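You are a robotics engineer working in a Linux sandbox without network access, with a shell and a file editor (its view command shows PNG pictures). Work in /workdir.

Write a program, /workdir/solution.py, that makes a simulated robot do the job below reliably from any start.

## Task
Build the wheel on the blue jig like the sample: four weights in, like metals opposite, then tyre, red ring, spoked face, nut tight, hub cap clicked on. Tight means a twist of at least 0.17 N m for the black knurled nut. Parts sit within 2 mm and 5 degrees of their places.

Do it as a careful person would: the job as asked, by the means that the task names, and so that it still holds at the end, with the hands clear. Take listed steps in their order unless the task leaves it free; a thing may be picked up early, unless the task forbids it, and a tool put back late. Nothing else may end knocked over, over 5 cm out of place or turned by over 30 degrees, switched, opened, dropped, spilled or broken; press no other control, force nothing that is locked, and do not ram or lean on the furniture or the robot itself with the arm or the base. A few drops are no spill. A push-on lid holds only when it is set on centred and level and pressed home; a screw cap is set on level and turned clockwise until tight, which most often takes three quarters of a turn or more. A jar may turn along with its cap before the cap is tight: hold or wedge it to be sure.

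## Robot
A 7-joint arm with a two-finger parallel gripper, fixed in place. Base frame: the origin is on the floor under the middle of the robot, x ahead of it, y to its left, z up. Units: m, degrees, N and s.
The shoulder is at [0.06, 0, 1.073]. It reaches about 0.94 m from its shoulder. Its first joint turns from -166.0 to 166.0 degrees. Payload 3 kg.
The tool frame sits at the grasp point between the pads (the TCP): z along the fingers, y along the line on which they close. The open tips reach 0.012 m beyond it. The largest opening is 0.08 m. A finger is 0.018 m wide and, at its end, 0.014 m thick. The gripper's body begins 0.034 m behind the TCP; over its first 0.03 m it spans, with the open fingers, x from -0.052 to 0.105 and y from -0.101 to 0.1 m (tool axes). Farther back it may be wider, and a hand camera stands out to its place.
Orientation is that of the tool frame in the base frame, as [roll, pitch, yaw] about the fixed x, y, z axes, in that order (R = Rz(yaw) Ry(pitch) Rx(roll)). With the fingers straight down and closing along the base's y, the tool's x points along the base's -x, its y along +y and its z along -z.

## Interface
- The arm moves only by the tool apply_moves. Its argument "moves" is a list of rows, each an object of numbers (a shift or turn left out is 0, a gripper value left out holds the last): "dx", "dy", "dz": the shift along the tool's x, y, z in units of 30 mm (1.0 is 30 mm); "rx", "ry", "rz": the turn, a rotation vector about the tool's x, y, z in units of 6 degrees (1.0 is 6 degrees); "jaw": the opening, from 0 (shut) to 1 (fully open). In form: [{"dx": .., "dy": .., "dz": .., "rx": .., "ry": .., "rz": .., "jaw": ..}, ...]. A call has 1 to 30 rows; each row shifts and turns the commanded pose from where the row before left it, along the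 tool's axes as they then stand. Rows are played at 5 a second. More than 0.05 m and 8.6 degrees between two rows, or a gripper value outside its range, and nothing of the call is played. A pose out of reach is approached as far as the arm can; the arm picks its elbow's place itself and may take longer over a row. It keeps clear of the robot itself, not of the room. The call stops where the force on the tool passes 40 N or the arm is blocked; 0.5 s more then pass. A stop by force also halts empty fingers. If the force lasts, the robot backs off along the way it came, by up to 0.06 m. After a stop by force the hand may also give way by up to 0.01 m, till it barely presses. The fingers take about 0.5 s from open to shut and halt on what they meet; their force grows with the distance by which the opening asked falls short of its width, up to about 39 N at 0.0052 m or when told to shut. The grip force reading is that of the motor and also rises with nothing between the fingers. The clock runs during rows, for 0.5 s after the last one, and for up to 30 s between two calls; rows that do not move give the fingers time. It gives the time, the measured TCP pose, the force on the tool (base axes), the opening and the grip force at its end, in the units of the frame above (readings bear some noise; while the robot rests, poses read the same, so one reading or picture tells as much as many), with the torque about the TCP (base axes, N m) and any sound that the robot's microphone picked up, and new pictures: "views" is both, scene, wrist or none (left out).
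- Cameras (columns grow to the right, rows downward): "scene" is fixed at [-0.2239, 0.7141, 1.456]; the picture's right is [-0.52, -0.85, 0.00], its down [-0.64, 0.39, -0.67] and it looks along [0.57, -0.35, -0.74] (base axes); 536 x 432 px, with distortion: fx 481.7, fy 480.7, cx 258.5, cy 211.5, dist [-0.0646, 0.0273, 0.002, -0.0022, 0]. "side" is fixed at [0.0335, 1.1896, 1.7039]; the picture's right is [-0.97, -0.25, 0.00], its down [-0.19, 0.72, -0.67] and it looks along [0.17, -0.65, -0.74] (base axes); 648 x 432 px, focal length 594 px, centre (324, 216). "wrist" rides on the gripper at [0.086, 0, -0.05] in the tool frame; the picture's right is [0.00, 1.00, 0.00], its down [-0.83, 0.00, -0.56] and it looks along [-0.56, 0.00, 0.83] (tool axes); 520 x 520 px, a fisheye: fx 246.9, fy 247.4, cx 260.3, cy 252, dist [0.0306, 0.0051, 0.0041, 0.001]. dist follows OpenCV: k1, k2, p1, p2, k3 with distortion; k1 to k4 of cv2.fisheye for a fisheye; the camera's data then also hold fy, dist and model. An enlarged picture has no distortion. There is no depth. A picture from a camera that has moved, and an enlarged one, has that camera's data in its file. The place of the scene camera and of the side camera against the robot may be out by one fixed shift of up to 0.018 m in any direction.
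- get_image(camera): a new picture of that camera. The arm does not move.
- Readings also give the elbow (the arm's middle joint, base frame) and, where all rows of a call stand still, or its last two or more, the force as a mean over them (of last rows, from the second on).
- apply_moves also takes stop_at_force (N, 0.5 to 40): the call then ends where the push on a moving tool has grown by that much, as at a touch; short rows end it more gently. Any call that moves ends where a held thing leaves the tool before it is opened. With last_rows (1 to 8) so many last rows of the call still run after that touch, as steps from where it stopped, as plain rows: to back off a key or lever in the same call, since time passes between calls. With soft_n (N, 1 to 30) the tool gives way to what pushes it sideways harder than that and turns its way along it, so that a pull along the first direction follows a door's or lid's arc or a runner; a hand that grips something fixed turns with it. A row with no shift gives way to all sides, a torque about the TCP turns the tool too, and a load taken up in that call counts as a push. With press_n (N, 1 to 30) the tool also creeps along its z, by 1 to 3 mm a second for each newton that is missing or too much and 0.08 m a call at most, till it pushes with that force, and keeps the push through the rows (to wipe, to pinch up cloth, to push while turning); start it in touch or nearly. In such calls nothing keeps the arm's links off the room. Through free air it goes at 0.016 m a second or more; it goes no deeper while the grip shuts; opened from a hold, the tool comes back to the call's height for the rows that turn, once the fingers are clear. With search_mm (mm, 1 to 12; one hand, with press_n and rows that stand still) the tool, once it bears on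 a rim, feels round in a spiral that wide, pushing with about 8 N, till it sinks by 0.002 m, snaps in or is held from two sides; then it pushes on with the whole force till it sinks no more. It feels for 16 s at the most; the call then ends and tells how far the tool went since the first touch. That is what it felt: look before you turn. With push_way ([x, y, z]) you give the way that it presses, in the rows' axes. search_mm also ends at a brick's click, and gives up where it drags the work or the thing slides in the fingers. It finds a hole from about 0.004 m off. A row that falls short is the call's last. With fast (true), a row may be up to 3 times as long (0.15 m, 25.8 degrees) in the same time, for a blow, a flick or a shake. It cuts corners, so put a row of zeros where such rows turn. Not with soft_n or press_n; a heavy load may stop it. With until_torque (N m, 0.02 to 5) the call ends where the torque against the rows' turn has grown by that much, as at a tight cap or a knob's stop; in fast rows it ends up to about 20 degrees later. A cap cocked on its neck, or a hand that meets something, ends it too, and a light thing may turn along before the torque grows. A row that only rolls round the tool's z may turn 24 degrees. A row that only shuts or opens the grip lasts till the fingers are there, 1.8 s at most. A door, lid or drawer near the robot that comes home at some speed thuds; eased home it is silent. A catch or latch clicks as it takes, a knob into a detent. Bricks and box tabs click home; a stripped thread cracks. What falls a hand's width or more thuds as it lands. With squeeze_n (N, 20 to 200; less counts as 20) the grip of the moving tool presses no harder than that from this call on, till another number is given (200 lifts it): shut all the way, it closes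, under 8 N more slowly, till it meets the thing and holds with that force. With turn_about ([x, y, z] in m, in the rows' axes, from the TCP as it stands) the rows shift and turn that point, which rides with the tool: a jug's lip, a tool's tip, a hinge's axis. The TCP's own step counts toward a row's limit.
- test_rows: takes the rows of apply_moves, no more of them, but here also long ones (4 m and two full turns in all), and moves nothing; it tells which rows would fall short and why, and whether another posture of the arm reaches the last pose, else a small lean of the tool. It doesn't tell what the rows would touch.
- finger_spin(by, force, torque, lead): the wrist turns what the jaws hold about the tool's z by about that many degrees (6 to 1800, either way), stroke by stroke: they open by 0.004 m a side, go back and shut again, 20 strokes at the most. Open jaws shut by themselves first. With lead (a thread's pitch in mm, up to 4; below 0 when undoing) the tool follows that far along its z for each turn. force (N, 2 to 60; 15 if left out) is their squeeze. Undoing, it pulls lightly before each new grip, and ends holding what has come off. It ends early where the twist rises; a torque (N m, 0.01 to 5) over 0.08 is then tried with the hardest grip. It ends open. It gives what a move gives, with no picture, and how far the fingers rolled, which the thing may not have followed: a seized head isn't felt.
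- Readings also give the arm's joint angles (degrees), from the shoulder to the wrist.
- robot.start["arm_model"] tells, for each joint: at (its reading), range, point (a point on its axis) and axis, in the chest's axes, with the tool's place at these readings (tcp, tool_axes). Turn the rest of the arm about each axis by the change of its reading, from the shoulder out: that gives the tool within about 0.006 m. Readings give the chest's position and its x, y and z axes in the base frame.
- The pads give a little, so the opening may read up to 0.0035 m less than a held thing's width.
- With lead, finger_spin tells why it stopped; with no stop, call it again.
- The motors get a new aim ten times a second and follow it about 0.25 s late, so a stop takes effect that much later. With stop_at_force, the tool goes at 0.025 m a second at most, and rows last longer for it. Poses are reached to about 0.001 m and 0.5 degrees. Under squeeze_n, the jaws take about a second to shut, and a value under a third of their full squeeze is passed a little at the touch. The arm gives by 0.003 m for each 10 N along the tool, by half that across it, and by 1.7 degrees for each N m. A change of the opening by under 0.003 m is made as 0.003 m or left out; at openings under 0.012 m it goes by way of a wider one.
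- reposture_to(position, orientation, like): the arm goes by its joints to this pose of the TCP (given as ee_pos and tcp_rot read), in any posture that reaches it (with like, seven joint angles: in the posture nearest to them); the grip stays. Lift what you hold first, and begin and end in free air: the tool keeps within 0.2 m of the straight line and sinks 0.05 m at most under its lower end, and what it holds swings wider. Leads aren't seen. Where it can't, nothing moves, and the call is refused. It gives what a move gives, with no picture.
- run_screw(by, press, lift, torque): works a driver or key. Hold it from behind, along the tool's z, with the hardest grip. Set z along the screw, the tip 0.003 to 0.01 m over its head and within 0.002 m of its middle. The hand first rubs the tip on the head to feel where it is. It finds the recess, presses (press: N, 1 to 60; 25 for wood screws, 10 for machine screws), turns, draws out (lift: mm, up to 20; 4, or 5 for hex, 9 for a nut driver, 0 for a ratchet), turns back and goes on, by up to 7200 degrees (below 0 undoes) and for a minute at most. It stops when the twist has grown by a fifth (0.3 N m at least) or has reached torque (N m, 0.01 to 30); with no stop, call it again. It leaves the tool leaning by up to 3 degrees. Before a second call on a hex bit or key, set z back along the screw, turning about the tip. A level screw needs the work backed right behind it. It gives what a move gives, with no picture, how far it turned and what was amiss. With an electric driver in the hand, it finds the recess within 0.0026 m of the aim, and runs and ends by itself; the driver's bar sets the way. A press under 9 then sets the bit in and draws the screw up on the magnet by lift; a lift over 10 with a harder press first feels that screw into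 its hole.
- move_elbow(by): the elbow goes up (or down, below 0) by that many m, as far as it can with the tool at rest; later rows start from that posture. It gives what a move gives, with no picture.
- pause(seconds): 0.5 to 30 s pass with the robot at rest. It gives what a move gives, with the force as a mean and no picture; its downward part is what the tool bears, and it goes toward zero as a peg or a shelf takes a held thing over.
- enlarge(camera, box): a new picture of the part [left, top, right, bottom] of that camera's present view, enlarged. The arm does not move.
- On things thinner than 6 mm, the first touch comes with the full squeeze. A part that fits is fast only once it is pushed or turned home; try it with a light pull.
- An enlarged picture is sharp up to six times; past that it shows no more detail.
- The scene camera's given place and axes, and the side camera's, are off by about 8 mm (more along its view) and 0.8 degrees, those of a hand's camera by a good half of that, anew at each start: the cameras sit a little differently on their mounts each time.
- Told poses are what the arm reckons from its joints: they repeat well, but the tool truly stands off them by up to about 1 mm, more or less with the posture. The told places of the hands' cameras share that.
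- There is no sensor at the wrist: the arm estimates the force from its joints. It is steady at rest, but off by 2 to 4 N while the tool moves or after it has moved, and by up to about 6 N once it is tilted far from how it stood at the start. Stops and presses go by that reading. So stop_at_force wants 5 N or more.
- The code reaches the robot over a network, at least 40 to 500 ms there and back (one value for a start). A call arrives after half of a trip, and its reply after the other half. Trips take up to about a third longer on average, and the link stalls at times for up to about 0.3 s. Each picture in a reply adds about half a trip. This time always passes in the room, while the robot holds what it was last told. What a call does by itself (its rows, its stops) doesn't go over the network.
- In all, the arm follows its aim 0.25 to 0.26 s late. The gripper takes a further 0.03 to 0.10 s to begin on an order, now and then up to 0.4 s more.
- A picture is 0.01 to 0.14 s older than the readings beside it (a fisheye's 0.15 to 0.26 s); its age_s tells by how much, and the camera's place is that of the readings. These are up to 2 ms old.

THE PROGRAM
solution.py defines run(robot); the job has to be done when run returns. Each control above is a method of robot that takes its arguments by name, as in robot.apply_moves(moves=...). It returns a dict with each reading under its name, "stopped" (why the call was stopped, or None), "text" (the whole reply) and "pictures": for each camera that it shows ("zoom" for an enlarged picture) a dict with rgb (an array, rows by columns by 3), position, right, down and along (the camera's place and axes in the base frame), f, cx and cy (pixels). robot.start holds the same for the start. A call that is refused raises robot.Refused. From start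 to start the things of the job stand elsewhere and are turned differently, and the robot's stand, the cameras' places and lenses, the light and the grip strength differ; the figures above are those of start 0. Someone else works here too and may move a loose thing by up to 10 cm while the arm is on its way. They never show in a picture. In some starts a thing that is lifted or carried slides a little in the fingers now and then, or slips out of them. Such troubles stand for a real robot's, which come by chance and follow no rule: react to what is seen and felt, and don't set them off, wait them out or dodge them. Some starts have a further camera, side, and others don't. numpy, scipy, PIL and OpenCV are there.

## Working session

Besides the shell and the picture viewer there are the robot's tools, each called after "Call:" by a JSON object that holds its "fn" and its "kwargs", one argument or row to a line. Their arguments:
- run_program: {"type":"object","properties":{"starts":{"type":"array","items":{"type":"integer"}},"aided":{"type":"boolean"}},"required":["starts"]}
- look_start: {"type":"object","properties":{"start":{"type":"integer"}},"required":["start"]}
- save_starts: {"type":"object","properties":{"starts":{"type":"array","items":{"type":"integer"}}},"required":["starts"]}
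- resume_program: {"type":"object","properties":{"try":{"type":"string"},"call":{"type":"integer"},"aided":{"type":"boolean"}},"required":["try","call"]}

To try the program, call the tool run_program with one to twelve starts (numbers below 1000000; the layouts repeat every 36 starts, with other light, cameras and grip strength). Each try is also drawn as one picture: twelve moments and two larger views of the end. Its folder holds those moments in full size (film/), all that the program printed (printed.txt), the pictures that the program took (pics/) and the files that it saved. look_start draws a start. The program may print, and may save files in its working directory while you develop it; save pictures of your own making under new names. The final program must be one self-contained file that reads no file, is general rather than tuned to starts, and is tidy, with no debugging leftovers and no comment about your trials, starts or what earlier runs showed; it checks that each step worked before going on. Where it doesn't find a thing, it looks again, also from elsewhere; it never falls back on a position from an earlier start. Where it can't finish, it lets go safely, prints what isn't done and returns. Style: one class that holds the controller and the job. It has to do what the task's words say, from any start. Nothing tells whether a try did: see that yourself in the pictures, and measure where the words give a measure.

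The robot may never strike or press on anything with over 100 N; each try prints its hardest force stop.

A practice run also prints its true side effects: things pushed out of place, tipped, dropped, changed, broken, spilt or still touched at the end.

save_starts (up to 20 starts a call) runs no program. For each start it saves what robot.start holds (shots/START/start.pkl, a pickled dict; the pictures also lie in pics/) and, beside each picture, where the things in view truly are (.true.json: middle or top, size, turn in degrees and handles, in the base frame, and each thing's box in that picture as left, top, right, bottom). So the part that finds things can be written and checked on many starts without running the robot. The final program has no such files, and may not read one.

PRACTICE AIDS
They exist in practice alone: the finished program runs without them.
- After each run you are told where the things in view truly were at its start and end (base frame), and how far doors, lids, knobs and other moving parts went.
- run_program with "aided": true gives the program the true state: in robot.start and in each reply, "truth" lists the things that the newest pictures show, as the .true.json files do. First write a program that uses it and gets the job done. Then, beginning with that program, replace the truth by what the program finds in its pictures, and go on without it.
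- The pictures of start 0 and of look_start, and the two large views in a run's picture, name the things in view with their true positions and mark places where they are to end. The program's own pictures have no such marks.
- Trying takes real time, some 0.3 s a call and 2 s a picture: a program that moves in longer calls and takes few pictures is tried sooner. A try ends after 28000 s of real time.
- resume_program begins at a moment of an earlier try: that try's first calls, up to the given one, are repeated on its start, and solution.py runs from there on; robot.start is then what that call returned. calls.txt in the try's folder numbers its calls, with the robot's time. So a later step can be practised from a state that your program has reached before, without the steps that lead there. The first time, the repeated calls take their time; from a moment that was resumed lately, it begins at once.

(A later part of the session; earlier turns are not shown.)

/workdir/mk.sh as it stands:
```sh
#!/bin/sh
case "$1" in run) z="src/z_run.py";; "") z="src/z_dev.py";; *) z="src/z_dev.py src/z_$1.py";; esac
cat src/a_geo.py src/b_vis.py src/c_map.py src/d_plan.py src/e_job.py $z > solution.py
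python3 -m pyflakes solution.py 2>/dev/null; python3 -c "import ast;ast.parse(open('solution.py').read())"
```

```bash
cd /workdir && cat runs/073_start241/printed.txt; ls runs/073_start241 | grep -v '^f[0-9]'; grep -n "c311" runs/073_start241/log.txt; grep -l "stopped while it turned" runs/0[5-7]*/printed.txt; for f in $(grep -l "passed its limit" runs/0[5-7]*/log.txt); do echo $f; grep "passed its limit" $f | cut -c1-260; done; sed -n 1,122p src/z_dev.py
```

```text
Trying again: the spoked face is no longer where it was
Trying again: the hand was stopped while it turned the nut
The wheel is built.
calls.txt
film
film.png
log.txt
pics
printed.txt
solution.py
survey.pkl
151:      c311 {} at [445.4 619.8 836.8] F [-1.6, -0.8, -0.7] T [-0.03, -0.22, 0.0] w 0.0234 28.2 stopped in row 11: the force on the tool passed its limit at 40 N (the readings are from after the stop); the    
runs/050_start155/printed.txt
runs/073_start241/printed.txt
runs/050_start143/log.txt
V 156 1 [0.7033, 0.1439, 0.8098] [-179.9, -0.8, -134.6] sw 213 [36.4, 43.9, -26.2, 99.7, 25.8, 43.2, -48.1] ['stops so far: 1, the hardest at 40 N', 'stopped in row 1: the force on the tool passed its limit at 40 N (the readings are from after the stop); the c
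      c156 {} at [703.3 143.9 809.8] F [-0.7, 0.2, 0.4] T [-0.04, -0.25, 0.02] w 0.0146 0.0 stopped in row 1: the force on the tool passed its limit at 40 N (the readings are from after the stop); the c   
runs/051_start155/log.txt
      c7 {} at [-112.1   12.2 1409.2] F [-2.2, -4.3, -1.8] T [0.47, -0.15, 0.14] w 0.0799 0.1 the force on the tool passed its limit at 40 N (the readings are from after the stop) (hand on the robot's bod   
runs/064_start193/log.txt
      c247 {} at [294.7 583.  849.6] F [-0.5, 0.6, -0.5] T [-0.07, -0.07, 0.25] w 0.0325 0.2 stopped in row 3: the force on the tool passed its limit at 40 N (the readings are from after the stop); the c   
runs/073_start241/log.txt
      c311 {} at [445.4 619.8 836.8] F [-1.6, -0.8, -0.7] T [-0.03, -0.22, 0.0] w 0.0234 28.2 stopped in row 11: the force on the tool passed its limit at 40 N (the readings are from after the stop); the    


import functools, pickle, traceback, time
np.set_printoptions(precision=1, suppress=True, linewidth=200)
LOG = open('log.txt', 'w'); FITS = []; CUR = []
def log(*a):
    print(*a, file=LOG, flush=True)
_fit = fit_pose
def fit_pose(view, group, guesses, spread, reach, is_screen):
    pose, q = _fit(view, group, guesses, spread, reach, is_screen)
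    b = CUR[0]; n = len(FITS); FITS.append(0)
    p, w = visible_edges(view, group, pose, is_screen)
    im = view.picture['rgb'][..., ::-1].copy()
    if len(p):
        px, nn = edge_pixels(view, pose, p, w); o, s = snap(slopes(view.picture['rgb'], 1.0), px, nn, 1.5)
        for u, oo, ss in zip(px, o, s):
            cv2.circle(im, tuple(np.int32(u * 16)), 16, (0, 255, 0) if ss > 0.4 and abs(oo) < 1.2 else (255, 0, 255), -1, cv2.LINE_AA, 4)
    cv2.imwrite(f'f{n:03d}.jpg', im, [cv2.IMWRITE_JPEG_QUALITY, 85])
    d = compose(inverse(guesses[0]), pose)
    log(f'      fit {n} q={q:.2f} n={len(p)} d', d.at / MM, turn_between(np.eye(3), d.axes))
    pic = dict(view.picture, rgb=cv2.imencode('.png', view.picture['rgb'])[1])
    pickle.dump(dict(pic=pic, cam=tuple(view[1:]), group=[(s.height, tuple(p)) for s, p in group], guesses=[tuple(g) for g in guesses], spread=spread, reach=reach,
                     tool=tuple(b.tool), opening=b.reading['grip_width'], pose=tuple(pose), q=q), open(f'f{n:03d}.pkl', 'wb'))
    return pose, q
def brief(x):
    if isinstance(x, SimpleNamespace) and hasattr(x, 'key'): return x.key
    if isinstance(x, SimpleNamespace) and hasattr(x, 'grip'):
        a = compose(x.start, x.grip.pose); g = compose(x.goal, x.grip.pose)
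        return f'cost {x.cost:.0f} w {x.grip.width:.0f} held {x.grip.held:.1f} lean {yaw_and_lean(a.axes)[1]:.0f}>{yaw_and_lean(g.axes)[1]:.0f} roll {np.degrees(a.axes[2,1]):.0f} sw {swing(a):.0f}>{swing(g):.0f} tilt {tilt(x.start):.0f}>{tilt(x.goal):.0f}'
    if isinstance(x, Pose): return f'{x.at / MM} t{tilt(x):.0f}' if x.at.ndim == 1 else ""
    if isinstance(x, tuple): return ' '.join(brief(v) for v in x)
    if isinstance(x, (float, np.floating)): return f'{x:.4g}'
    if isinstance(x, (list, np.ndarray)): return ''
    return str(x)[:40]
def wrap(name, pre):
    f = getattr(WheelBuilder, name)
    @functools.wraps(f)
    def g(self, *a, **k):
        if pre: log(f"{self.reading['clock']:.0f}s c{self.robot.n} > {name}", brief(a))
        r = f(self, *a, **k)
        if not pre or r is not None: log(f'   {name}', '' if pre else brief(a), '->', brief(r))
        return r
    setattr(WheelBuilder, name, g)
for n in 'fit_part move_away put_down screw_down search press'.split():
    if hasattr(WheelBuilder, n): wrap(n, True)
for n in 'plan sight'.split(): wrap(n, False)
TW = []
_tw = WheelBuilder.twist
def tw(self, *a): r = _tw(self, *a); TW.append(f"{round(r * 100)}{'' if len(a[0]) < 2 else '|'}"); return r
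WheelBuilder.twist = tw
_sd = WheelBuilder.screw_down
def sd(self, *a):
    try: return _sd(self, *a)
    finally: log("twists", *TW[-24:]); TW.clear()
WheelBuilder.screw_down = sd
NAMES = dict(brass='brass wheel', steel='steel wheel', tyre='crawler tyre', ring='bead ring', face='spoked', nut='knurled', cap='hub cap')
def truth(self, part, near):
    ts = [t for t in self.robot.truth.values() if NAMES[part.key] in t['name']]
    if not ts: return ''
    t = min(ts, key=lambda t: np.linalg.norm(np.array(t['centre']) - near))
    return f"TRUE {(np.array(t['centre']) - self.wheel.at) / MM} t{t['tilt']} err {(near - np.array(t['centre'])) / MM}"
_cs = changed_spot
def changed_spot(b, a, places, size):
    r = _cs(b, a, places, size); foot = CUR[0].wheel.at; log('   changed', (r[0] - foot) / MM, round(r[1], 2))
    pickle.dump(([tuple(v) for v in b], [tuple(v) for v in a], foot, size), open(f'ch{len(FITS):03d}.pkl', 'wb')); return r
_fd = WheelBuilder.find
def fd(self, part):
    if part.pose: return _fd(self, part)
    try: return _fd(self, part)
    finally:
        if part.pose:
            m = middle(part.kind.shape, part.pose)
            log('FOUND', part.key, self.miss(part), f't{tilt(part.pose):.1f}', f'f{len(FITS) - 1}', truth(self, part, m))
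        else: log('LOST', part.key, truth(self, part, self.wheel.at))
WheelBuilder.find = fd
_in = WheelBuilder.is_in
def ii(self, part):
    r = _in(self, part); m = (self.held_pose.at - self.on_wheel(part, part.kind.release)) / MM
    if not r or np.abs(m).max() > 1.5: log('   is_in', r, m, round(tilt(self.held_pose), 1))
    return r
WheelBuilder.is_in = ii
_ls = WheelBuilder.longest_stroke
def ls(self, nut):
    s = _ls(self, nut); log('stroke', len(s), 'lean', round(yaw_and_lean(s[0].axes)[1]), 'swings', round(swing(s[0])), round(swing(s[-1]))); return s
WheelBuilder.longest_stroke = ls
_sv = WheelBuilder.survey
def sv(self):
    _sv(self); log('wheel', self.wheel.at / MM, round(apart(self.wheel.at, SHOULDER), 3), round(azimuth(self.wheel.axes[:, 0])))
    pickle.dump(dict(bench=vars(self.bench), wheel=tuple(self.wheel), parts=[p.pose and tuple(p.pose) for p in self.parts]), open('survey.pkl', 'wb'))
WheelBuilder.survey = sv
_cg = WheelBuilder.check_grip
def cg(self):
    g = self.grip; r = _cg(self); d = compose(g, inverse(self.grip))
    if np.linalg.norm(d.at) > 1.8 * MM or tilt(d) > 3 or not r: log('   GRIP moved', r, d.at / MM, round(tilt(d), 1), f'f{len(FITS) - 1}')
    return r
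WheelBuilder.check_grip = cg
class Spy:
    def __init__(s, r): s.r = r; s.n = 0; s.truth = {}; s.start = r.start; s.Refused = r.Refused
    def __getattr__(s, name):
        def call(**k):
            s.n += 1; r = INJECT(s, name, k) or getattr(s.r, name)(**k)
            if r.get('truth') and r.get('pictures'):
                seen = {t['name'] for t in r['truth']}
                s.truth = {**{a: t for a, t in s.truth.items() if t['name'] not in seen}, **{(t['name'], i): t for i, t in enumerate(r['truth'])}}
            if name != 'enlarge':
                heard = [l for l in r['text'].split('\n') if l.startswith(('heard', 'search', 'felt'))]
                opts = {a: b for a, b in k.items() if a in ('press_n', 'until_torque') or a == 'stop_at_force' and b > 7}
                if r['stopped'] or heard or opts or VERBOSE or max(np.abs(r['ft_force'])) > 8:
                    log(f"      c{s.n} {opts} at", np.array(r['ee_pos']) / MM, 'F', r['ft_force'], 'T', r['torque'], 'w', r['grip_width'], r['grip_force'], (r['stopped'] or '')[:110], heard or '', r['tcp_rot'] if VERBOSE or 'until_torque' in opts else '', r.get('heard', ''))
            return r
        return call
VERBOSE = False
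INJECT = lambda *a: None
_print = print
def print(*a, **k):
    _print(*a, **k)
    if 'file' not in k: log('PRINT', *a)
def run(robot):
    b = WheelBuilder(Spy(robot)); CUR.append(b)
    try: b.build()
    except Exception: traceback.print_exc(file=LOG); print(traceback.format_exc()[-400:])
    log('mount', b.mount, 'wheel', b.wheel and b.wheel.at / MM, 'cpu', time.process_time()); LOG.flush()
```

```bash
cd /workdir && sh mk.sh run && wc solution.py && grep -n "open(\|pickle\|truth\|imwrite\|print(" solution.py; cat src/a_geo.py
```

```text
 1622 10500 83269 solution.py
1564:            print(f"The nut is down, but its twist wasn't felt to reach {TIGHT} N m.")
1602:                print(f"Trying again: {trouble}")
1612:            print(f"Giving up: {trouble}")
1616:            print(f"The hand may not be clear: {trouble}")
1618:        print("Not done: " + ", ".join(left) if left else "The wheel is built.")
from collections import namedtuple
from contextlib import suppress
from itertools import groupby, product, takewhile
from types import SimpleNamespace

import cv2
import numpy as np
from scipy.optimize import least_squares
from scipy.spatial.transform import Rotation

MM = 0.001
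UP = np.array([0.0, 0.0, 1.0])
BENCH = 0.75

# The arm: its shoulder and the lengths that decide its reach.
SHOULDER = np.array([0.06, 0.0, 1.073])
UPPER_ARM, FOREARM, WRIST_OFFSET, HAND_LENGTH = 0.3266, 0.3928, 0.088, 0.207

# The bearings that the mast on the robot's stand leaves free, and a way (bearing, radius, height) from behind it.
FREE_BEARINGS = (-150, 112)
ROUND_THE_MAST = [(180.0, 0.5, 1.15), (180.0, 0.2, 1.42), (180.0, 0.12, 1.46), (70.0, 0.12, 1.46)]

Pose = namedtuple("Pose", "at axes")
View = namedtuple("View", "picture at axes")
Grip = namedtuple("Grip", "pose width held cost")
Shape = namedtuple("Shape", "circles walls solid radius height")


# ---------------------------------------------------------------- geometry

def ramp(x, zero, one):
    return np.clip((x - zero) / (one - zero), 0.0, 1.0)


def unit(v):
    return v / np.linalg.norm(v, axis=-1, keepdims=True)


def heading(degrees):
    a = np.radians(degrees)
    return np.stack([np.cos(a), np.sin(a), np.zeros_like(a)], -1)


def azimuth(v):
    return np.degrees(np.arctan2(v[..., 1], v[..., 0]))


def apart(a, b):
    """The distance between two places, seen from above."""
    return np.linalg.norm((a - b)[..., :2], axis=-1)


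def turn(vector):
    """The rotation matrix of a rotation vector in degrees."""
    return Rotation.from_rotvec(np.asarray(vector, float), degrees=True).as_matrix()


def turn_between(a, b):
    """The rotation vector, in degrees along a's own axes, that takes the axes a to b."""
    return Rotation.from_matrix(a.T @ b).as_rotvec(degrees=True)


def angle_between(a, b):
    """By how many degrees two poses are turned against each other."""
    return np.linalg.norm(turn_between(a.axes, b.axes))


def upright(at, spin=0.0):
    return Pose(np.asarray(at, float), turn(spin * UP))


def tilt(pose):
    return np.degrees(np.arccos(np.clip(pose.axes[..., 2, 2], -1.0, 1.0)))


def compose(a, b):
    return Pose(a.at + (a.axes @ b.at[..., None])[..., 0], a.axes @ b.axes)


def inverse(a):
    return Pose(-a.at @ a.axes, a.axes.T)


def stacked(poses):
    """Many poses as one Pose of arrays."""
    return Pose(*map(np.array, zip(*poses)))


def pick(poses, index):
    return Pose(poses.at[index], poses.axes[index])


def disc(centre, radius, step):
    """Evenly spread places on a level disc."""
    steps = np.arange(-radius, radius, step)
    places = centre + np.array(list(product(steps, steps, [0])))
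    return places[apart(places, centre) < radius]


def lifted(pose, by):
    return Pose(pose.at + by * UP, pose.axes)


def backed(tool, by):
    """The tool drawn back from a grip: upward, but along its pads."""
    return Pose(tool.at + by * unit(UP - tool.axes[2, 1] * tool.axes[:, 1]), tool.axes)


def nudged(pose, step):
    """The pose shifted by step[:3] mm and turned by step[3:] degrees along its own axes."""
    return compose(pose, Pose(np.asarray(step[:3]) * MM, turn(step[3:])))


def bearing(p):
    return azimuth(p - SHOULDER)


def polar(angle, radius, z):
    return np.r_[(SHOULDER + radius * heading(angle))[:2], z]


def hand_axes(yaw, lean=0.0):
    """Fingers down, the camera's side toward yaw, the finger tips leaning that way."""
    return Rotation.from_euler("ZYX", [yaw, -lean, 180.0], degrees=True).as_matrix()


def yaw_and_lean(axes):
    yaw = np.arctan2(axes[..., 0, 1], -axes[..., 1, 1])
    return np.degrees(yaw), np.degrees(np.arctan2(axes[..., 2, 0], -axes[..., 2, 2]))


def swing(tool):
    """The hand's yaw as the last joint feels it: 180 has the camera on the robot's side."""
    return (yaw_and_lean(tool.axes)[0] - bearing(tool.at) - 46.0) % 360.0 + 46.0


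def spare_reach(tool):
    """How much farther the arm could stretch with the tool at this pose."""
    fingers = tool.axes[..., 2]
    flange = tool.at - HAND_LENGTH * fingers - SHOULDER
    across = np.linalg.norm(np.cross(flange, fingers), axis=-1)
    return UPPER_ARM + FOREARM - np.hypot(across - WRIST_OFFSET, (flange * fingers).sum(-1))


def within_reach(tool):
    """The pose, drawn in toward the robot until the arm can take it."""
    while spare_reach(tool) < 4 * MM and apart(tool.at, SHOULDER) > 0.4:
        tool = Pose(tool.at - MM * heading(bearing(tool.at)), tool.axes)
    return tool


# ---------------------------------------------------------------- the parts

def turned(*outlines, holes=(), spokes=(), ragged=np.inf):
    """A round part from its (radius, height) outlines in mm; spokes and edges past `ragged` aren't fitted."""
    solid = np.zeros((800, 600), np.uint8)
    circles, walls = list(holes), []
    for outline in (*outlines, *spokes):
        mirrored = [(r or -1, z) for r, z in outline]
        cv2.fillPoly(solid, [np.int32(np.round(np.array(mirrored) * 10)) + (0, 10)], 1)
    for outline in outlines:
        circles += [(0, 0, r, z) for r, z in outline if 0 < r < ragged]
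        walls += [(r, low, high) for (r, low), (same, high) in zip(outline, outline[1:])
                  if r == same and high > low + 2 and r < ragged]
    radius, height = np.concatenate(outlines).max(0) * MM
    return Shape(circles, walls, cv2.erode(solid, np.ones((3, 3))) > 0, radius, height)


POCKET_CIRCLE = 16.0
BARREL = turned([(0, 3), (29, 3), (29, 10), (24, 10), (24, 28), (23, 29), (7, 29), (7, 45), (4, 45),
                 (4, 65), (3, 66), (0, 66)],
                holes=[(*POCKET_CIRCLE * heading(a)[:2], 6.3, 29) for a in (0, 90, 180, 270)])
WEIGHT = turned([(0, 0), (5, 0), (6, 1), (6, 25), (5, 26), (0, 26)])
TYRE = turned([(25.8, 0), (42, 0), (44, 2), (44, 34), (42, 36), (25.8, 36), (24.3, 34.5), (24.3, 1.5)], ragged=40)
RING = turned([(21, 0), (23.8, 0), (23.8, 3.5), (29, 3.5), (29, 7.3), (28.4, 8), (21.6, 8), (21, 7.3)])
FACE = turned([(19, 0), (20.6, 0), (20.6, 3.7), (25, 3.7), (25, 8), (24.2, 9), (19, 9)],
              [(4.4, 0), (10, 0), (10, 8.6), (9.6, 9), (4.4, 9)], spokes=[[(9, 2), (20, 2), (20, 6), (9, 6)]])
NUT = turned([(4.3, 0), (8.5, 0), (8.5, 2), (12, 2), (12, 10), (7, 10), (7, 13.1), (6.6, 13.5), (4.3, 13.5)])
CAP = turned([(8, 0), (9.7, 0), (10, 0.3), (10, 9), (8.5, 10.5), (0, 10.5), (0, 6.3), (7.2, 6.3), (7.2, 0.8)])
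FOOT = BENCH + 16 * MM
TOP_OF_BARREL = upright(29 * MM * UP)
HERE = upright(np.zeros(3))

# In mm. Over the barrel's foot: where a part's underside meets the wheel, is let go and ends.
# On the part: from what height to what height the pads hold it, how far beside its axis, and its width there.
Kind = namedtuple("Kind", "name shape entry release seat tip top side width")
KINDS = {
    "tyre": Kind("tyre", TYRE, 29.0, 21.5, 10.0, 25.0, 36.0, 35.0, 25.0),
    "ring": Kind("red ring", RING, 46.0, 44.0, 42.2, 3.0, 8.0, 0.0, 58.0),
    "face": Kind("spoked face", FACE, 66.0, 48.3, 45.7, 3.0, 8.5, 0.0, 50.0),
    "nut": Kind("nut", NUT, 66.0, 62.0, 54.6, 2.2, 10.0, 0.0, 24.5),
    "cap": Kind("hub cap", CAP, 68.1, 67.5, 64.8, 3.0, 9.0, 0.0, 20.0),
    "brass": Kind("brass weight", WEIGHT, 29.0, 22.5, 15.0, 16.0, 26.0, 0.0, 12.0),
    "steel": Kind("steel weight", WEIGHT, 29.0, 22.5, 15.0, 16.0, 26.0, 0.0, 12.0),
}
ORDER = [("brass", POCKET_CIRCLE, 0), ("brass", -POCKET_CIRCLE, 0),
         ("steel", 0, POCKET_CIRCLE), ("steel", 0, -POCKET_CIRCLE),
         ("tyre", 0, 0), ("ring", 0, 0), ("face", 0, 0), ("nut", 0, 0), ("cap", 0, 0)]
DRIVEN_HOME = ("tyre", "nut", "cap")
THREAD_PITCH = 1.25
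STROKE_STEP = 8
NUT_OPENING = 32 * MM
TIGHT = 0.17
SEEN_WELL = 0.36
FEW_EDGES = 32
STEEPEST = 65


def is_small(shape):
    return shape.radius < 15 * MM


def middle(shape, pose):
    return pose.at + pose.axes[:, 2] * shape.height / 2


def centred(shape, place, axes):
    """The pose of a part with its middle at a place."""
    return Pose(place - axes[:, 2] * shape.height / 2, axes)


def resting_place(shape, pose):
    """The point under a part's middle, level with its lowest edge."""
    lowest = min(z * pose.axes[2, 2] - r * np.hypot(*pose.axes[2, :2]) for _, _, r, z in shape.circles)
    return np.r_[middle(shape, pose)[:2], pose.at[2] + lowest * MM]


def resting(shape, tipped):
    """The pose of a part that rests on the origin, tipped by some degrees: 90 lies, 180 is upside down."""
    pose = Pose(np.zeros(3), turn((0, tipped, 0)))
    return Pose(-resting_place(shape, pose), pose.axes)


def levelled(shape, pose, place):
    """A part set down at a place, in the stable posture nearest to its pose."""
    return compose(upright(place, azimuth(pose.axes[:, 2])), resting(shape, 90 * round(tilt(pose) / 90)))


def steadied(shape, pose):
    """A pose set level on the bench if it is nearly so."""
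    level = levelled(shape, pose, np.r_[middle(shape, pose)[:2], BENCH])
    lean = np.radians(abs(tilt(level) - tilt(pose))) * max(shape.radius, shape.height / 2)
    return level if lean < 1.5 * MM and abs(middle(shape, level)[2] - middle(shape, pose)[2]) < 2.5 * MM else pose


def every_way(shape):
    """The axes that a dropped part may come to rest with."""
    steepest = 180 if shape is NUT or shape is CAP else 54 if shape is TYRE else 90
    return [turn(tipped * heading(way)) for tipped in range(0, steepest + 1, 15 if is_small(shape) else 9)
            for way in np.linspace(0, 360, 1 + int(22 * np.sin(np.radians(tipped))), endpoint=False)]


def variations(shape, pose):
    """Poses a little higher, lower and tipped round a pose."""
    return [centred(shape, middle(shape, pose) + z * MM * UP, pose.axes @ turn(tipped))
            for z in (0, -4, 4) for tipped in (np.zeros(3), *6 * heading(np.arange(0, 360, 45)))]
```

```bash
cd /workdir && cat src/b_vis.py
```

```text
# ---------------------------------------------------------------- pictures

def view_of(picture, mount=np.zeros(6)):
    """A picture with its camera's pose, corrected by the error of the camera's mount."""
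    told = Rotation.from_matrix(np.stack([picture[k] for k in ("right", "down", "along")], 1))
    return View(picture, *nudged(Pose(np.asarray(picture["position"]), told.as_matrix()), mount))


def white_balance(picture):
    """The gains that take the colour cast out of the wrist camera, which always sees the hand's grey body."""
    grey = np.median(picture["rgb"][420:470, 200:320], (0, 1)) + 1
    return grey[1] / grey


def project(view, points):
    lens = view.picture
    q = (points - view.at) @ view.axes
    k = lens.get("dist")
    if lens.get("model") == "fisheye":
        r = np.hypot(q[..., 0], q[..., 1]) + 1e-9
        t = np.arctan2(r, q[..., 2])
        s = t * t
        xy = q[..., :2] * (t * (1 + s * (k[0] + s * (k[1] + s * (k[2] + s * k[3])))) / r)[..., None]
    else:
        xy = q[..., :2] / np.maximum(q[..., 2:], 1e-6)
        if k is not None:
            s = np.minimum((xy * xy).sum(-1, keepdims=True), 1.0)
            xy = xy * (1 + s * (k[0] + s * k[1]))
    return (lens["cx"], lens["cy"]) + xy * (lens["f"], lens.get("fy", lens["f"]))


def in_frame(view, pixels):
    height, width = view.picture["rgb"].shape[:2]
    return ((pixels > 3) & (pixels < (width - 4, height - 4))).all(-1)


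def blurred(image, sigma):
    return cv2.GaussianBlur(np.float32(image), (0, 0), sigma)


def sample(image, pixels):
    """The image's values at a two-dimensional array of pixels."""
    return cv2.remap(image, np.float32(pixels), None, cv2.INTER_LINEAR)


def is_inside(shape, pose, points):
    q = (points - pose.at) @ pose.axes / (0.1 * MM)
    rows = np.clip(np.int32(q[..., 2] + 10.5), 0, shape.solid.shape[0] - 1)
    columns = np.minimum(np.int32(np.hypot(q[..., 0], q[..., 1]) + 0.5), shape.solid.shape[1] - 1)
    return shape.solid[rows, columns]


def finger_thickness(z):
    """In mm, at z mm along the tool."""
    return np.interp(-z, (-12, 6, 24, 34), (14, 15.5, 26, 26))


def is_finger(tool, opening, points):
    x, y, z = np.moveaxis((points - tool.at) @ tool.axes / MM, -1, 0)
    depth = np.abs(y) - opening / MM / 2
    return (np.abs(x) < 10) & (z < 13) & (depth > 0.3) & (depth < finger_thickness(z) + 1)


def edges_of(shape, eye):
    """Points on a shape's edges and on its outline as seen from `eye`, and the edges' directions."""
    points, ways = [], []
    for x, y, r, z in shape.circles:
        angles = np.linspace(0, 360, int(30 + 2.5 * r), endpoint=False)
        points.append((x, y, z) + r * heading(angles))
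        ways.append(heading(angles + 90))
    for r, low, high in shape.walls:
        half = np.degrees(np.arccos(min(r * MM / np.hypot(*eye[:2]), 1.0)))
        heights = np.arange(low + 0.7, high - 0.5, 1.0)[:, None]
        for angle in azimuth(eye) + np.array([-half, half]):
            points.append(r * heading(angle) + heights * UP)
            ways.append(np.ones_like(heights) * UP)
    return np.concatenate(points) * MM, np.concatenate(ways)


def visible_edges(view, group, pose, is_screen):
    """The edges that show of a group of (shape, pose within the group), in the group's axes."""
    points, ways = [], []
    for shape, place in group:
        whole = compose(pose, place)
        on, along = edges_of(shape, (view.at - whole.at) @ whole.axes)
        points.append(place.at + on @ place.axes.T)
        ways.append(along @ place.axes.T)
    points, ways = np.concatenate(points), np.concatenate(ways)
    world = pose.at + points @ pose.axes.T
    steps = np.r_[np.arange(0.4, 6, 0.4), np.arange(6, 75, 1.0)] * MM
    sights = unit(view.at - world)
    rays = world[:, None] + sights[:, None] * steps[:, None]
    hidden = is_screen(rays) | (np.abs((sights * (ways @ pose.axes.T)).sum(1, keepdims=True)) > 0.95)
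    for shape, place in group:
        hidden |= is_inside(shape, compose(pose, place), rays)
    shown = ~hidden.any(1) & in_frame(view, project(view, world))
    return points[shown], ways[shown]


def edge_pixels(view, pose, points, ways):
    """Where edge points lie in the picture, and the normals of their edges there."""
    pixels = project(view, pose.at + points @ pose.axes.T)
    ahead = unit(project(view, pose.at + (points + 0.1 * MM * ways) @ pose.axes.T) - pixels)
    return pixels, ahead[:, ::-1] * (1, -1)


def slopes(rgb, blur):
    """The colour gradients along the columns and rows, and the strength from which one counts."""
    soft = blurred(rgb, blur)
    across, down = (cv2.Sobel(soft, cv2.CV_32F, *way, scale=0.125) for way in ((1, 0), (0, 1)))
    return across, down, (1.2 + 0.022 * soft.mean(-1)) / np.sqrt(blur)


def best_shift(field, pixels, normals, reach):
    """The shift in the picture that lays the most model edges on like-directed picture edges."""
    steps = np.arange(-int(reach / 2), int(reach / 2) + 1) * 2
    shifts = np.stack(np.meshgrid(steps, steps), -1).reshape(-1, 2)
    shifts = shifts[np.hypot(*shifts.T) <= reach]
    doubled = np.stack([normals[:, 0] ** 2 - normals[:, 1] ** 2, 2 * normals.prod(1)], -1)
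    scores = np.concatenate([(sample(field, block[:, None] + pixels) * doubled).sum((1, 2))
                             for block in np.array_split(shifts, len(shifts) // 4000 + 1)])
    return shifts[scores.argmax()], scores.max() / (len(pixels) + 20)


def snap(gradients, pixels, normals, window):
    """For each edge point: how far along its normal the picture's edge lies, and how sure it is."""
    offsets = np.arange(-window - 1, window + 1.1, 0.5)
    across, down, floor = (sample(g, pixels[:, None] + normals[:, None] * offsets[:, None]) for g in gradients)
    nx, ny = normals[:, 0, None, None], normals[:, 1, None, None]
    strength = np.linalg.norm(across * nx + down * ny, axis=-1)
    askew = np.linalg.norm(across * ny - down * nx, axis=-1)
    sure = np.clip(strength ** 2 - 3 * askew ** 2, 0, None) / (strength ** 2 + floor ** 2 + 1e-6)
    before, at, after = strength[:, :-2], strength[:, 1:-1], strength[:, 2:]
    peaks = (at >= before) & (at > after)
    merit = peaks * sure[:, 1:-1] * np.exp(-0.5 * (offsets[1:-1] / window) ** 2)
    best = np.arange(len(pixels)), merit.argmax(1)
    bend = np.maximum(2 * at[best] - before[best] - after[best], 1e-6)
    fine = np.clip(0.25 * (after[best] - before[best]) / bend, -0.25, 0.25)
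    return offsets[1:-1][best[1]] + fine, (peaks * sure[:, 1:-1])[best]


def fit_pose(view, group, guesses, spread, reach, is_screen):
    """Lays a group's edges on the picture. Returns its pose and the share of its edges found.

    The search runs `reach` mm round each guess; `spread` tells how free the pose is along and
    about its own axes (mm, degrees); `is_screen` tells which points lie in something else.
    """
    rgb, spread = view.picture["rgb"], np.maximum(spread, 1e-3)
    across, down, floor = slopes(rgb, 2.0)
    field = np.stack([(across ** 2 - down ** 2).sum(-1), 2 * (across * down).sum(-1)], -1)
    field /= ((across ** 2 + down ** 2).sum(-1) + floor ** 2)[..., None]
    scale = view.picture["f"] * MM / np.linalg.norm(guesses[0].at - view.at)
    ranked = []
    for guess in guesses:
        points, ways = visible_edges(view, group, guess, is_screen)
        if len(points) >= FEW_EDGES:
            pixels, normals = edge_pixels(view, guess, points, ways)
            ranked.append((*best_shift(field, pixels, normals, reach * scale), guess, points, ways))
    gradients, found = slopes(rgb, 1.0), [(guesses[0], 0.0, 0)]
    for shift, _, guess, points, ways in sorted(ranked, key=lambda entry: -entry[1])[:3 + len(guesses) // 30]:
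        step = np.zeros(6)
        for window in (0, 6, 5, 4, 3, 2, 2, 1.5):
            pose = nudged(guess, step)
            if window in (6, 3):
                points, ways = visible_edges(view, group, pose, is_screen)
                if len(points) < FEW_EDGES:
                    break
            pixels, normals = edge_pixels(view, pose, points, ways)
            offsets, sure = snap(gradients, pixels, normals, window) if window else (normals @ shift, 1.0)
            moved = [edge_pixels(view, nudged(guess, step + d), points, ways)[0] for d in 0.01 * np.eye(6)]
            jacobian = 100 * ((moved - pixels) * normals).sum(-1).T * spread
            change = np.zeros(6)
            for _ in range(6):
                misses = (offsets - jacobian @ change) / (0.4 * window or np.inf)
                weighted = jacobian.T * sure / (1 + misses ** 2) ** 2 * 100 / len(points)
                change = np.linalg.solve(weighted @ jacobian + np.eye(6), weighted @ offsets - step / spread)
            step = step + change * spread
        else:
            found.append((nudged(guess, step), float((sure * (np.abs(offsets) < 1.2)).mean()), len(points)))
    return max(found, key=lambda entry: entry[1] * np.sqrt(entry[2]))[:2]


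def fit_twice(looks, shape, guesses, reach):
    """The pose of a part that a look from the side and one from above agree on, or None."""
    poses, planes, top = [], [], upright(shape.height * UP)
    for view, is_screen in looks:
        pose, quality = fit_pose(view, [(shape, HERE)], poses or guesses, (3, 3, 2, 3, 3, 0), reach, is_screen)
        if quality < 0.35:
            return None
        poses.append(pose)
        sight = unit(compose(pose, top).at - view.at)
        planes.append(np.eye(3) - np.outer(sight, sight))
    feet = np.concatenate([plane @ compose(pose, top).at for plane, pose in zip(planes, poses)])
    point, misses, *_ = np.linalg.lstsq(np.concatenate(planes), feet, rcond=None)
    return compose(Pose(point, poses[0].axes), inverse(top)) if misses.sum() < (1.5 * MM) ** 2 else None


def fit_fallen(looks, shape, spot):
    """The pose of a part that lies in any way with its middle near a spot, or None."""
    view, is_screen = looks[0]
    guesses = [centred(shape, spot + rise * UP, axes)
               for rise in np.arange(0, 0.45 * shape.radius, 8 * MM) for axes in every_way(shape)]
    for _ in range(2):
        guesses = variations(shape, fit_pose(view, [(shape, HERE)], guesses, (3, 3, 2, 3, 3, 0), 12, is_screen)[0])
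    return fit_twice(looks, shape, guesses, 12)


def changed_spot(befores, afters, places, size):
    """At which of some places a thing of some size has appeared between two sets of views, and how clearly."""
    hub, score = places.mean(0), 1.0
    for before, after in zip(befores, afters):
        old, new = (np.log(blurred(view.picture["rgb"], 1) + 15) for view in (before, after))
        old = np.roll(old, np.int32(np.round(project(after, hub) - project(before, hub))), (1, 0))
        old += np.median(new - old, (0, 1))
        change = np.maximum(new - cv2.dilate(old, np.ones((5, 5))), cv2.erode(old, np.ones((5, 5))) - new).max(-1)
        blur = 0.8 * size * after.picture["f"] / np.linalg.norm(hub - after.at)
        score = score * sample(blurred(ramp(change, 0.05, 0.15), blur), project(after, places)[None])
    return places[score.argmax()], float(np.sqrt(score.max()))


def fit_mount(sightings):
    """The camera's mount error that makes sightings (told view, pose seen) of one upright thing agree."""
    def misses(x):
        thing, rows = upright(x[6:9] * MM, x[9]), [x[:6] / (4, 4, 10, 1, 1, 1), [(x[8] - FOOT / MM) / 0.5]]
        for view, pose in sightings:
            camera = Pose(view.at, view.axes)
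            seen = compose(nudged(camera, x[:6]), compose(inverse(camera), pose))
            twist = turn_between(thing.axes, seen.axes)
            twist[2] = (twist[2] + 45) % 90 - 45
            rows += [(compose(seen, TOP_OF_BARREL).at - compose(thing, TOP_OF_BARREL).at) / (0.3 * MM), twist / 0.15]
        return np.concatenate(rows)

    first = sightings[0][1]
    x = least_squares(misses, np.r_[np.zeros(6), first.at / MM, azimuth(first.axes[:, 0])], loss="soft_l1")
    return x.x[:6], upright(x.x[6:9] * MM, x.x[9]), float(np.abs(x.fun[7:]).max())


def settled(view, shape, pose):
    """A fitted pose set level, and slid along the line of sight onto the bench if it is that near."""
    place = resting_place(shape, pose)
    if abs(place[2] - BENCH) < 2.2 * MM:
        sight = place + min(shape.height, 2 * shape.radius) * UP - view.at
        place = place + sight / sight[2] * (BENCH - place[2])
    return levelled(shape, pose, place)
```

```bash
cd /workdir && cat src/c_map.py src/d_plan.py
```

```text
# ---------------------------------------------------------------- the bench from above

WOOD, DARK, GREY, RED, GOLD, DULL, SEEN = range(7)
LEVELS = np.array([9, 16, 24, 34, 46, 60, 80, 110, 160]) * MM
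MAP_CELL = 3 * MM

# How each part looks from above: heights to look at, and bands (inner and outer radius, colour).
LOOKS = {
    "tyre": ((36,), [(28, 41, DARK), (0, 22, DULL), (54, 62, WOOD)]),
    "ring": ((8,), [(22.5, 27.5, RED), (0, 16, DULL), (33, 38, WOOD)]),
    "face": ((9,), [(20, 24, GREY), (6, 9, GREY), (30, 35, WOOD)]),
    "nut": ((10,), [(5, 11, DARK), (17, 21, WOOD)]),
    "cap": ((11,), [(0, 8.5, GOLD), (16, 20, WOOD)]),
    "brass": ((27, 9), [(0, 4, GOLD), (15, 19, WOOD)]),
    "steel": ((27, 9), [(0, 4, GREY), (15, 19, WOOD)]),
    "sample": ((50,), [(25.5, 28.5, RED), (33, 42, DARK)]),
}


def tints(rgb, blur, usable=True):
    """How red, blue and light each pixel is, on a log scale that is balanced on the bench's wood."""
    logs = np.log(blurred(rgb, blur) + 4)
    red, blue, light = logs[..., 0] - logs[..., 1], logs[..., 2] - logs[..., 1], logs[..., 1]
    brown = usable & (red > 0.15) & (blue < -0.15)
    if brown.mean() < 0.12 * np.mean(usable):
        return red, blue, light - 4.5
    return red - np.median(red[brown]) + 0.28, blue - np.median(blue[brown]) - 0.33, light - np.median(light[brown])


def woodness(red, blue):
    return np.float32(ramp(np.abs(red - 0.27), 0.22, 0.15) * ramp(np.abs(blue + 0.33), 0.28, 0.2))


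def shine_of(view, metal):
    """For each pixel: how far it looks like an upward face of that metal. Upright faces mirror the bench."""
    red, blue, light = tints(view.picture["rgb"], 1.5)
    if metal == "brass":
        return np.float32(ramp(blue, -0.45, -0.65) * ramp(red, 0.55, 0.45))
    neutral = ramp(blue, -0.24, -0.12) * ramp(blue, 0.4, 0.25) * ramp(red, 0.22, 0.14)
    return np.float32(neutral * ramp(light, -1.2, -0.8))


def lying_blob(view, shine, place, reach):
    """The pose of a lying weight within `reach` mm that best fills a shining patch on the wood, and how well."""
    centre, shine = place + 9 * MM * UP, shine[::4, ::4]
    pixel, scale = project(view, centre) / 4, view.picture["f"] * MM / 4 / np.linalg.norm(centre - view.at)
    rows, columns = np.indices(shine.shape)
    half, fits = int(19 * scale), []
    for spin in range(0, 180, 5):
        normals = np.array([turn(angle * heading(spin)) @ UP for angle in range(-90, 91, 6)])
        sight = unit(view.at - centre)
        bright = normals[(normals @ sight > 0) & (2 * normals @ sight * normals[:, 2] > sight[2] - 0.2)]
        corners = np.concatenate([place + 6 * MM * (UP + bright) + end * MM * heading(spin) for end in (-12.5, 12.5)])
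        outline = cv2.convexHull(np.float32(project(view, corners) / 4 - pixel + half))
        inside = cv2.fillConvexPoly(np.zeros((2 * half + 1,) * 2, np.float32), np.int32(outline * 16), 1, shift=4)
        band = cv2.dilate(inside, np.ones((int(3 * scale) * 2 + 1,) * 2)) - inside
        scores = cv2.filter2D(shine, -1, inside / inside.sum() - 1.5 * band / band.sum())
        scores[np.hypot(columns - pixel[0], rows - pixel[1]) > reach * scale] = -1
        fits.append((float(scores.max()), spin, *np.unravel_index(scores.argmax(), scores.shape)))
    fill, spin, row, column = max(fits)
    ray = view.axes @ np.array([4 * column - view.picture["cx"], 4 * row - view.picture["cy"], view.picture["f"]])
    place = view.at + ray / ray[2] * (centre - view.at)[2] - 9 * MM * UP
    surround = place + (heading(np.arange(0, 360, 6)) * (20, 12, 0)) @ turn(spin * UP).T * MM
    on_wood = sample(woodness(*tints(view.picture["rgb"], 1.5)[:2]), project(view, surround)[None]).mean()
    return compose(upright(place, spin), resting(WEIGHT, 90)), ramp(fill, 0.3, 0.6) * ramp(on_wood, 0.25, 0.45)


def fit_loose(view, key, place, reach, is_screen):
    """The pose of a loose part within `reach` mm of a place, and how well it fits the picture."""
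    group = [(KINDS[key].shape, HERE)]
    guesses = [upright(place), upright(place + 4 * MM * UP)]
    pose, quality = fit_pose(view, group, guesses, (10, 10, 3, 1, 1, 0), reach, is_screen)
    if KINDS[key].shape is not WEIGHT:
        return pose, quality
    shine = shine_of(view, key)
    top = project(view, pose.at + WEIGHT.height * UP + 3 * MM * heading(np.arange(0, 360, 15)))[None]
    # In the lamp's glare either metal looks white.
    glare = ramp(sample(view.picture["rgb"], top)[..., 1].mean(), 190, 215)
    quality *= max(ramp(sample(shine, top).mean(), 0.2, 0.6), glare)
    if quality > 0.6:
        return pose, quality
    guess, fill = lying_blob(view, shine, place, reach + 8)
    lying, edges = fit_pose(view, group, [guess], (0.3, 1, 2, 3, 0.3, 0), 1, is_screen)
    return max((pose, quality), (lying, fill * (0.3 + 0.6 * edges)), key=lambda fit: fit[1])


def colour_classes(view):
    """For each pixel of a wrist picture: how far it is wood, dark, grey, red, gold, dull and usable."""
    rows, columns = np.indices(view.picture["rgb"].shape[:2])
    usable = (rows < 322) & (np.hypot(rows - view.picture["cy"], columns - view.picture["cx"]) < 250)
    red, blue, light = tints(view.picture["rgb"], 0.6, usable)
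    neutral = ramp(blue, -0.17, -0.08) * ramp(red, 0.2, 0.1) * ramp(blue, 0.35, 0.2)
    wood = woodness(red, blue)
    dark = ramp(light, -0.3, -0.55) * ramp(blue, -0.26, -0.14)
    gold = ramp(blue - 0.25 * light, -0.55, -0.7) * ramp(red, 0.45, 0.35)
    hole = ramp(cv2.morphologyEx(light, cv2.MORPH_BLACKHAT, np.ones((19, 19))), 0.5, 0.7)
    classes = wood * (1 - hole), dark, neutral * ramp(light, -0.45, -0.2), ramp(red, 0.6, 0.85), gold
    dull = np.maximum(wood, ramp(light, -0.3, -0.55))
    return np.float32(np.stack([*classes, dull, np.ones_like(dull)], -1) * usable[..., None])


def grid_under(views, cell, margin):
    places = np.array([view.at[:2] for view in views])
    xs, ys = (np.arange(low - margin, high + margin, cell) for low, high in zip(places.min(0), places.max(0)))
    return np.stack(np.meshgrid(xs, ys, [BENCH]), -1)[:, :, 0]


def mosaic(views, colours, grid, height, sharpness):
    """The colour classes on a level plane, steep and near views counting the most."""
    total = np.zeros(grid.shape[:2] + (SEEN + 1,), np.float32)
    for view, classes in zip(views, colours):
        near = np.ix_(np.abs(grid[:, 0, 1] - view.at[1]) < 0.3, np.abs(grid[0, :, 0] - view.at[0]) < 0.3)
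        points = grid[near] + height * UP
        steep = unit(view.at - points)[..., 2:]
        total[near] += sample(classes, project(view, points)) * steep ** sharpness
    return total / (total[..., SEEN:] + 0.01 * 0.7 ** sharpness)


def candidates(views, kinds):
    """For each kind of part: (score, place) of the spots that look like it, the best first."""
    colours, cell, found = [colour_classes(view) for view in views], 1.25, {}
    grid = grid_under(views, cell * MM, 0.2)
    for kind in kinds:
        heights, bands = LOOKS[kind]
        best = 0.0
        for height in heights:
            plane, score = mosaic(views, colours, grid, height * MM, 10), 1.0 if height == heights[0] else 0.85
            for inner, outer, colour in bands:
                radii = np.hypot(*np.indices((2 * int(outer / cell) + 1,) * 2) - int(outer / cell)) * cell
                band = np.float32((radii >= inner) & (radii <= outer))
                share = cv2.filter2D(plane[..., colour], -1, band / band.sum())
                score = score * (ramp(share, 0.15, 0.75) if colour == WOOD else share)
            best = np.maximum(best, blurred(score, 1.0))
        peaks = (best > 0.12) & (best == cv2.dilate(best, np.ones((29, 29))))
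        found[kind] = sorted(zip(best[peaks], grid[peaks]), key=lambda entry: -entry[0])
    return found


def bench_map(views, known):
    """Where the bench is, and how high things on it may stand: what no view sees wood through.

    Known things, given by their undersides and radii, are left out, but not what they stand on.
    """
    colours = [colour_classes(view) for view in views]
    grid = grid_under(views, MAP_CELL, 0.25)
    ground = mosaic(views, colours, grid, 0.0, 6)
    wood = cv2.morphologyEx(np.uint8(ground[..., WOOD] > 0.6), cv2.MORPH_OPEN, np.ones((5, 5)))
    labels = cv2.connectedComponents(wood)[1]
    largest = np.uint8(labels == 1 + np.bincount(labels.ravel(), minlength=2)[1:].argmax())
    bench = np.zeros_like(wood)
    if largest.any():
        cv2.fillConvexPoly(bench, cv2.convexHull(cv2.findNonZero(largest)), 1)
    bench = cv2.erode(bench & (ground[..., SEEN] > 0.9), np.ones((5, 5))) > 0
    standing = bench & (mosaic(views, colours, grid, LEVELS[0], 10)[..., WOOD] < 0.45)
    for place, radius in known:
        standing &= apart(grid, place) > radius
    heights = np.float32(standing * LEVELS[1])
    for level, above in zip(LEVELS[1:], LEVELS[2:]):
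        standing &= mosaic(views, colours, grid, level, 2)[..., WOOD] < 0.15
        heights[standing] = above
    for place, _ in known:
        heights[apart(grid, place) < 7 * MM] = LEVELS[1] * (place[2] > BENCH + 2 * MM)
    # Thin, shiny rims hardly show, so what stands high is taken to be a little wider.
    skyline = cv2.dilate(np.minimum(heights, 0.08), np.ones((11, 11)))
    return SimpleNamespace(grid=grid, heights=heights, skyline=skyline, rims=np.minimum(skyline, 0.046),
                           room=room_round(heights > 0), elbow_room=room_round((heights > 0) | ~bench))


def bluest_spot(views):
    """The place within reach that the most views show as a blue patch, and how clearly."""
    steps = np.arange(-1, 1, 4 * MM)
    grid = np.stack(np.meshgrid(steps + SHOULDER[0], steps, [BENCH + 8 * MM]), -1)[:, :, 0]
    votes = np.zeros(grid.shape[:2], np.float32)
    for view in views:
        red, green, blue = np.float32(sample(view.picture["rgb"], project(view, grid))).transpose(2, 0, 1)
        votes += (blue > 1.9 * red + 10) & (blue > 1.25 * green) & ((grid - view.at) @ view.axes[:, 2] > 0)
    votes = blurred(votes, 8) * (apart(grid, SHOULDER) < 0.92)
    best = np.unravel_index(votes.argmax(), votes.shape)
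    return grid[best], float(votes[best])


def map_values(bench, layer, points):
    """A layer of the bench map under some points."""
    cells = np.int32(np.round((points[..., :2] - bench.grid[0, 0, :2]) / MAP_CELL))
    cells = np.clip(cells, 0, np.array(layer.shape[::-1]) - 1)
    return layer[cells[..., 1], cells[..., 0]]


def room_round(mask):
    """For each cell of the bench map, how far the nearest cell of the mask is."""
    return cv2.distanceTransform(np.uint8(~mask), cv2.DIST_L2, 5).clip(0, 1000) * MAP_CELL


# ---------------------------------------------------------------- the hand's shape and its grips

def finger_points(opening, play=0.0):
    """Points on the fingers, in the tool's axes, taking in a further opening by `play`."""
    outline = list(product((-9, 9), np.linspace(0, 1, 6))) + list(product((-4.5, 0, 4.5), (0, 1)))
    rings = [(x, share, z) for z in (*range(12, -14, -2), -17, -22, -28) for x, share in outline]
    x, share, z = np.transpose(rings + list(product((-4.5, 0, 4.5), (0.33, 0.67), (12,))))
    y = opening / MM / 2 + share * (finger_thickness(z) + play / MM / 2)
    return MM * np.r_[np.c_[x, y, z], np.c_[x, -y, z]]


BODY = MM * np.array(
    [(x, y, z) for y in range(-100, 101, 10) for x, z in ((-18, -34), (0, -34), (18, -34), (-30, -50),
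                                                          (30, -50), (-32, -90), (32, -90))]
    + [(x, y, z) for y in (-16, 0, 16) for x, z in ((-38, -45), (-52, -45), (-52, -70), (55, -65),
                                                    (75, -62), (88, -56), (99, -52), (105, -62))]
    + [(*(50 * heading(a)[:2]), z) for a in range(0, 360, 30) for z in (-110, -150)])


LEANS = (0, 10, 17, 24, 28, 32, 36, 40, -15, -24, -30, -35, -40)
BLOCKED = 1000.0


def lowest_edge(lean):
    """Where the finger tips' lowest edge lies from the TCP, with the hand at yaw 0."""
    return hand_axes(0, lean) @ np.array([-9 * np.sign(lean), 0, 12]) * MM


def grip_on(kind, posture, yaw, lean, x, y, tip):
    """The grip on a part in some posture with the TCP over x, y and the finger tips at height `tip` (mm)."""
    tool = Pose(np.array([x, y, tip]) * MM - lowest_edge(lean)[2] * UP, hand_axes(yaw, lean))
    pose = compose(inverse(posture), tool)
    wall = (np.linspace(0, kind.top, 100)[:, None] * MM * UP - pose.at) @ pose.axes / MM
    held = kind.top * np.mean((np.abs(wall[:, 0]) < 9) & (wall[:, 2] < 12))
    lost = max(1 - held / (kind.top - kind.tip), 0)
    awkward = (lean / 12) ** 2 + max(-lean / 12, 0) + (x / 4) ** 2
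    cost = awkward * (1 if posture is HERE else 0.2) + (lost / 0.3) ** 2 + 15 * ramp(lost, 0.45, 0.63)
    return Grip(pose, kind.shape.height / MM if yaw % 180 else kind.width, held, cost if lost < 0.63 else BLOCKED)


def standing_grips(kind, shallow):
    shifts = (0, -2.5, 2.5, -4.5, 4.5) if kind.shape is WEIGHT else (0,)
    raises = (0, 0.25, 0.5) if shallow else (0,)
    return [grip_on(kind, HERE, 0, lean, shift, side, kind.tip + raised * (kind.top - kind.tip))
            for lean, shift, side, raised in product(LEANS, shifts, {kind.side, -kind.side}, raises)]


def fallen_grips(kind):
    """Grips on a part that lies on its side or upside down; those that lean far can turn it by a quarter."""
    lying, height = resting(kind.shape, 90), kind.shape.height / MM
    across = product((0, 180), (0, 20, 35, 45, 50, 57, -26, -31, -39), (0, 16 - height / 2, height / 2 - 16), (0,))
    by_the_ends = product((90, 270), (0, 20, 35), (0,), (0, -4.5, 4.5))
    tip = 1.5 if is_small(kind.shape) else kind.shape.radius / MM - 8
    return ([grip_on(kind, lying, *way, tip) for way in (*across, *by_the_ends)]
            + [grip_on(kind, resting(kind.shape, 180), 0, lean, 0, 0, 3) for lean in (0, 17, 30, 36)])


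def hinge_of(tool, pose):
    """Where a held part's axis passes the pads: it swivels about this pose's y and slides along its z."""
    axis, closing = pose.axes[:, 2], tool.axes[:, 1]
    along = (tool.at + 7 * MM * tool.axes[:, 2] - pose.at) @ axis
    up = unit(UP - closing[2] * closing)
    return Pose(pose.at + along * axis, np.stack([np.cross(closing, up), closing, up], 1))


def all_round(places, step=6, postures=(HERE,)):
    """The poses of a part in some postures at some places, turned all the way round in steps."""
    return stacked(compose(upright(place, spin), posture)
                   for place, spin, posture in product(np.atleast_2d(places), range(0, 360, step), postures))


def posts_of(shape, pose):
    """Upright cylinders (x, y, radius, top) that take in a part."""
    if tilt(pose) > 10:
        centres = pose.at + np.outer((0.15, 0.5, 0.85), shape.height * pose.axes[:, 2])
        return [(x, y, shape.radius + MM, z + shape.radius) for x, y, z in centres]
    steps = {BARREL.height: [(44, -6), (37, 6), (29, 10), (24, 29), (7, 45), (4, 66)],
             TYRE.height: [(48, 36)], NUT.height: [(12.3, 10), (7, 13.5)]}
    posts = [(*pose.at[:2], r * MM, pose.at[2] + z * MM)
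             for r, z in steps.get(shape.height, [(shape.radius / MM, shape.height / MM)])]
    if shape is BARREL:
        corners = pose.at + 40 * MM * heading(np.arange(45, 360, 90)) @ pose.axes.T
        posts += [(x, y, 17 * MM, z - 6 * MM) for x, y, z in corners]
    return posts


def clearance(points, posts):
    """For each row of points: how far it stays from all posts, as far as that is under a centimetre."""
    gaps = np.full(len(points), 0.01)
    low, high = points.min((0, 1)) - 0.01, points.max((0, 1)) + 0.01
    for x, y, radius, top in posts:
        if top > low[2] and low[0] - radius < x < high[0] + radius and low[1] - radius < y < high[1] + radius:
            beside = np.hypot(points[..., 0] - x, points[..., 1] - y) - radius
            gaps = np.minimum(gaps, np.maximum(beside, points[..., 2] - top).min(1))
    return gaps


def can_reach(tools):
    fingers = tools.axes[..., 2]
    outward = np.degrees(np.arctan2((fingers * heading(bearing(tools.at))).sum(-1), -fingers[..., 2]))
    return ((spare_reach(tools) > 0) & (np.abs(swing(tools) - 225) < 153)
            & (outward < np.minimum(46, 80 * apart(tools.at, SHOULDER) - 12))
            & (fingers[..., 2] < -0.45) & (np.abs(tools.axes[..., 2, 1]) < 0.6))
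```

```bash
cd /workdir && python3 - <<'E'
p='src/a_geo.py'
s=open(p).read()
doc='''"""Builds the wheel on the blue jig: four weights, tyre, red ring, spoked face, nut and hub cap.

The parts are found by their colours in wide wrist pictures and measured by laying their edges on
enlarged ones. Each is taken with a grip that also suits its place on the wheel, looked at in the
fingers, lowered in by feel and then looked at from two sides. A step that fails is tried again.
"""
'''
if not s.startswith('"""'):
    open(p,'w').write(doc+s)
E
sh mk.sh run && head -12 solution.py && tail -5 solution.py && cp solution.py final_v1.py
```

```text
"""Builds the wheel on the blue jig: four weights, tyre, red ring, spoked face, nut and hub cap.

The parts are found by their colours in wide wrist pictures and measured by laying their edges on
enlarged ones. Each is taken with a grip that also suits its place on the wheel, looked at in the
fingers, lowered in by feel and then looked at from two sides. A step that fails is tried again.
"""
from collections import namedtuple
from contextlib import suppress
from itertools import groupby, product, takewhile
from types import SimpleNamespace

import cv2
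        print("Not done: " + ", ".join(left) if left else "The wheel is built.")


def run(robot):
    WheelBuilder(robot).build()
```

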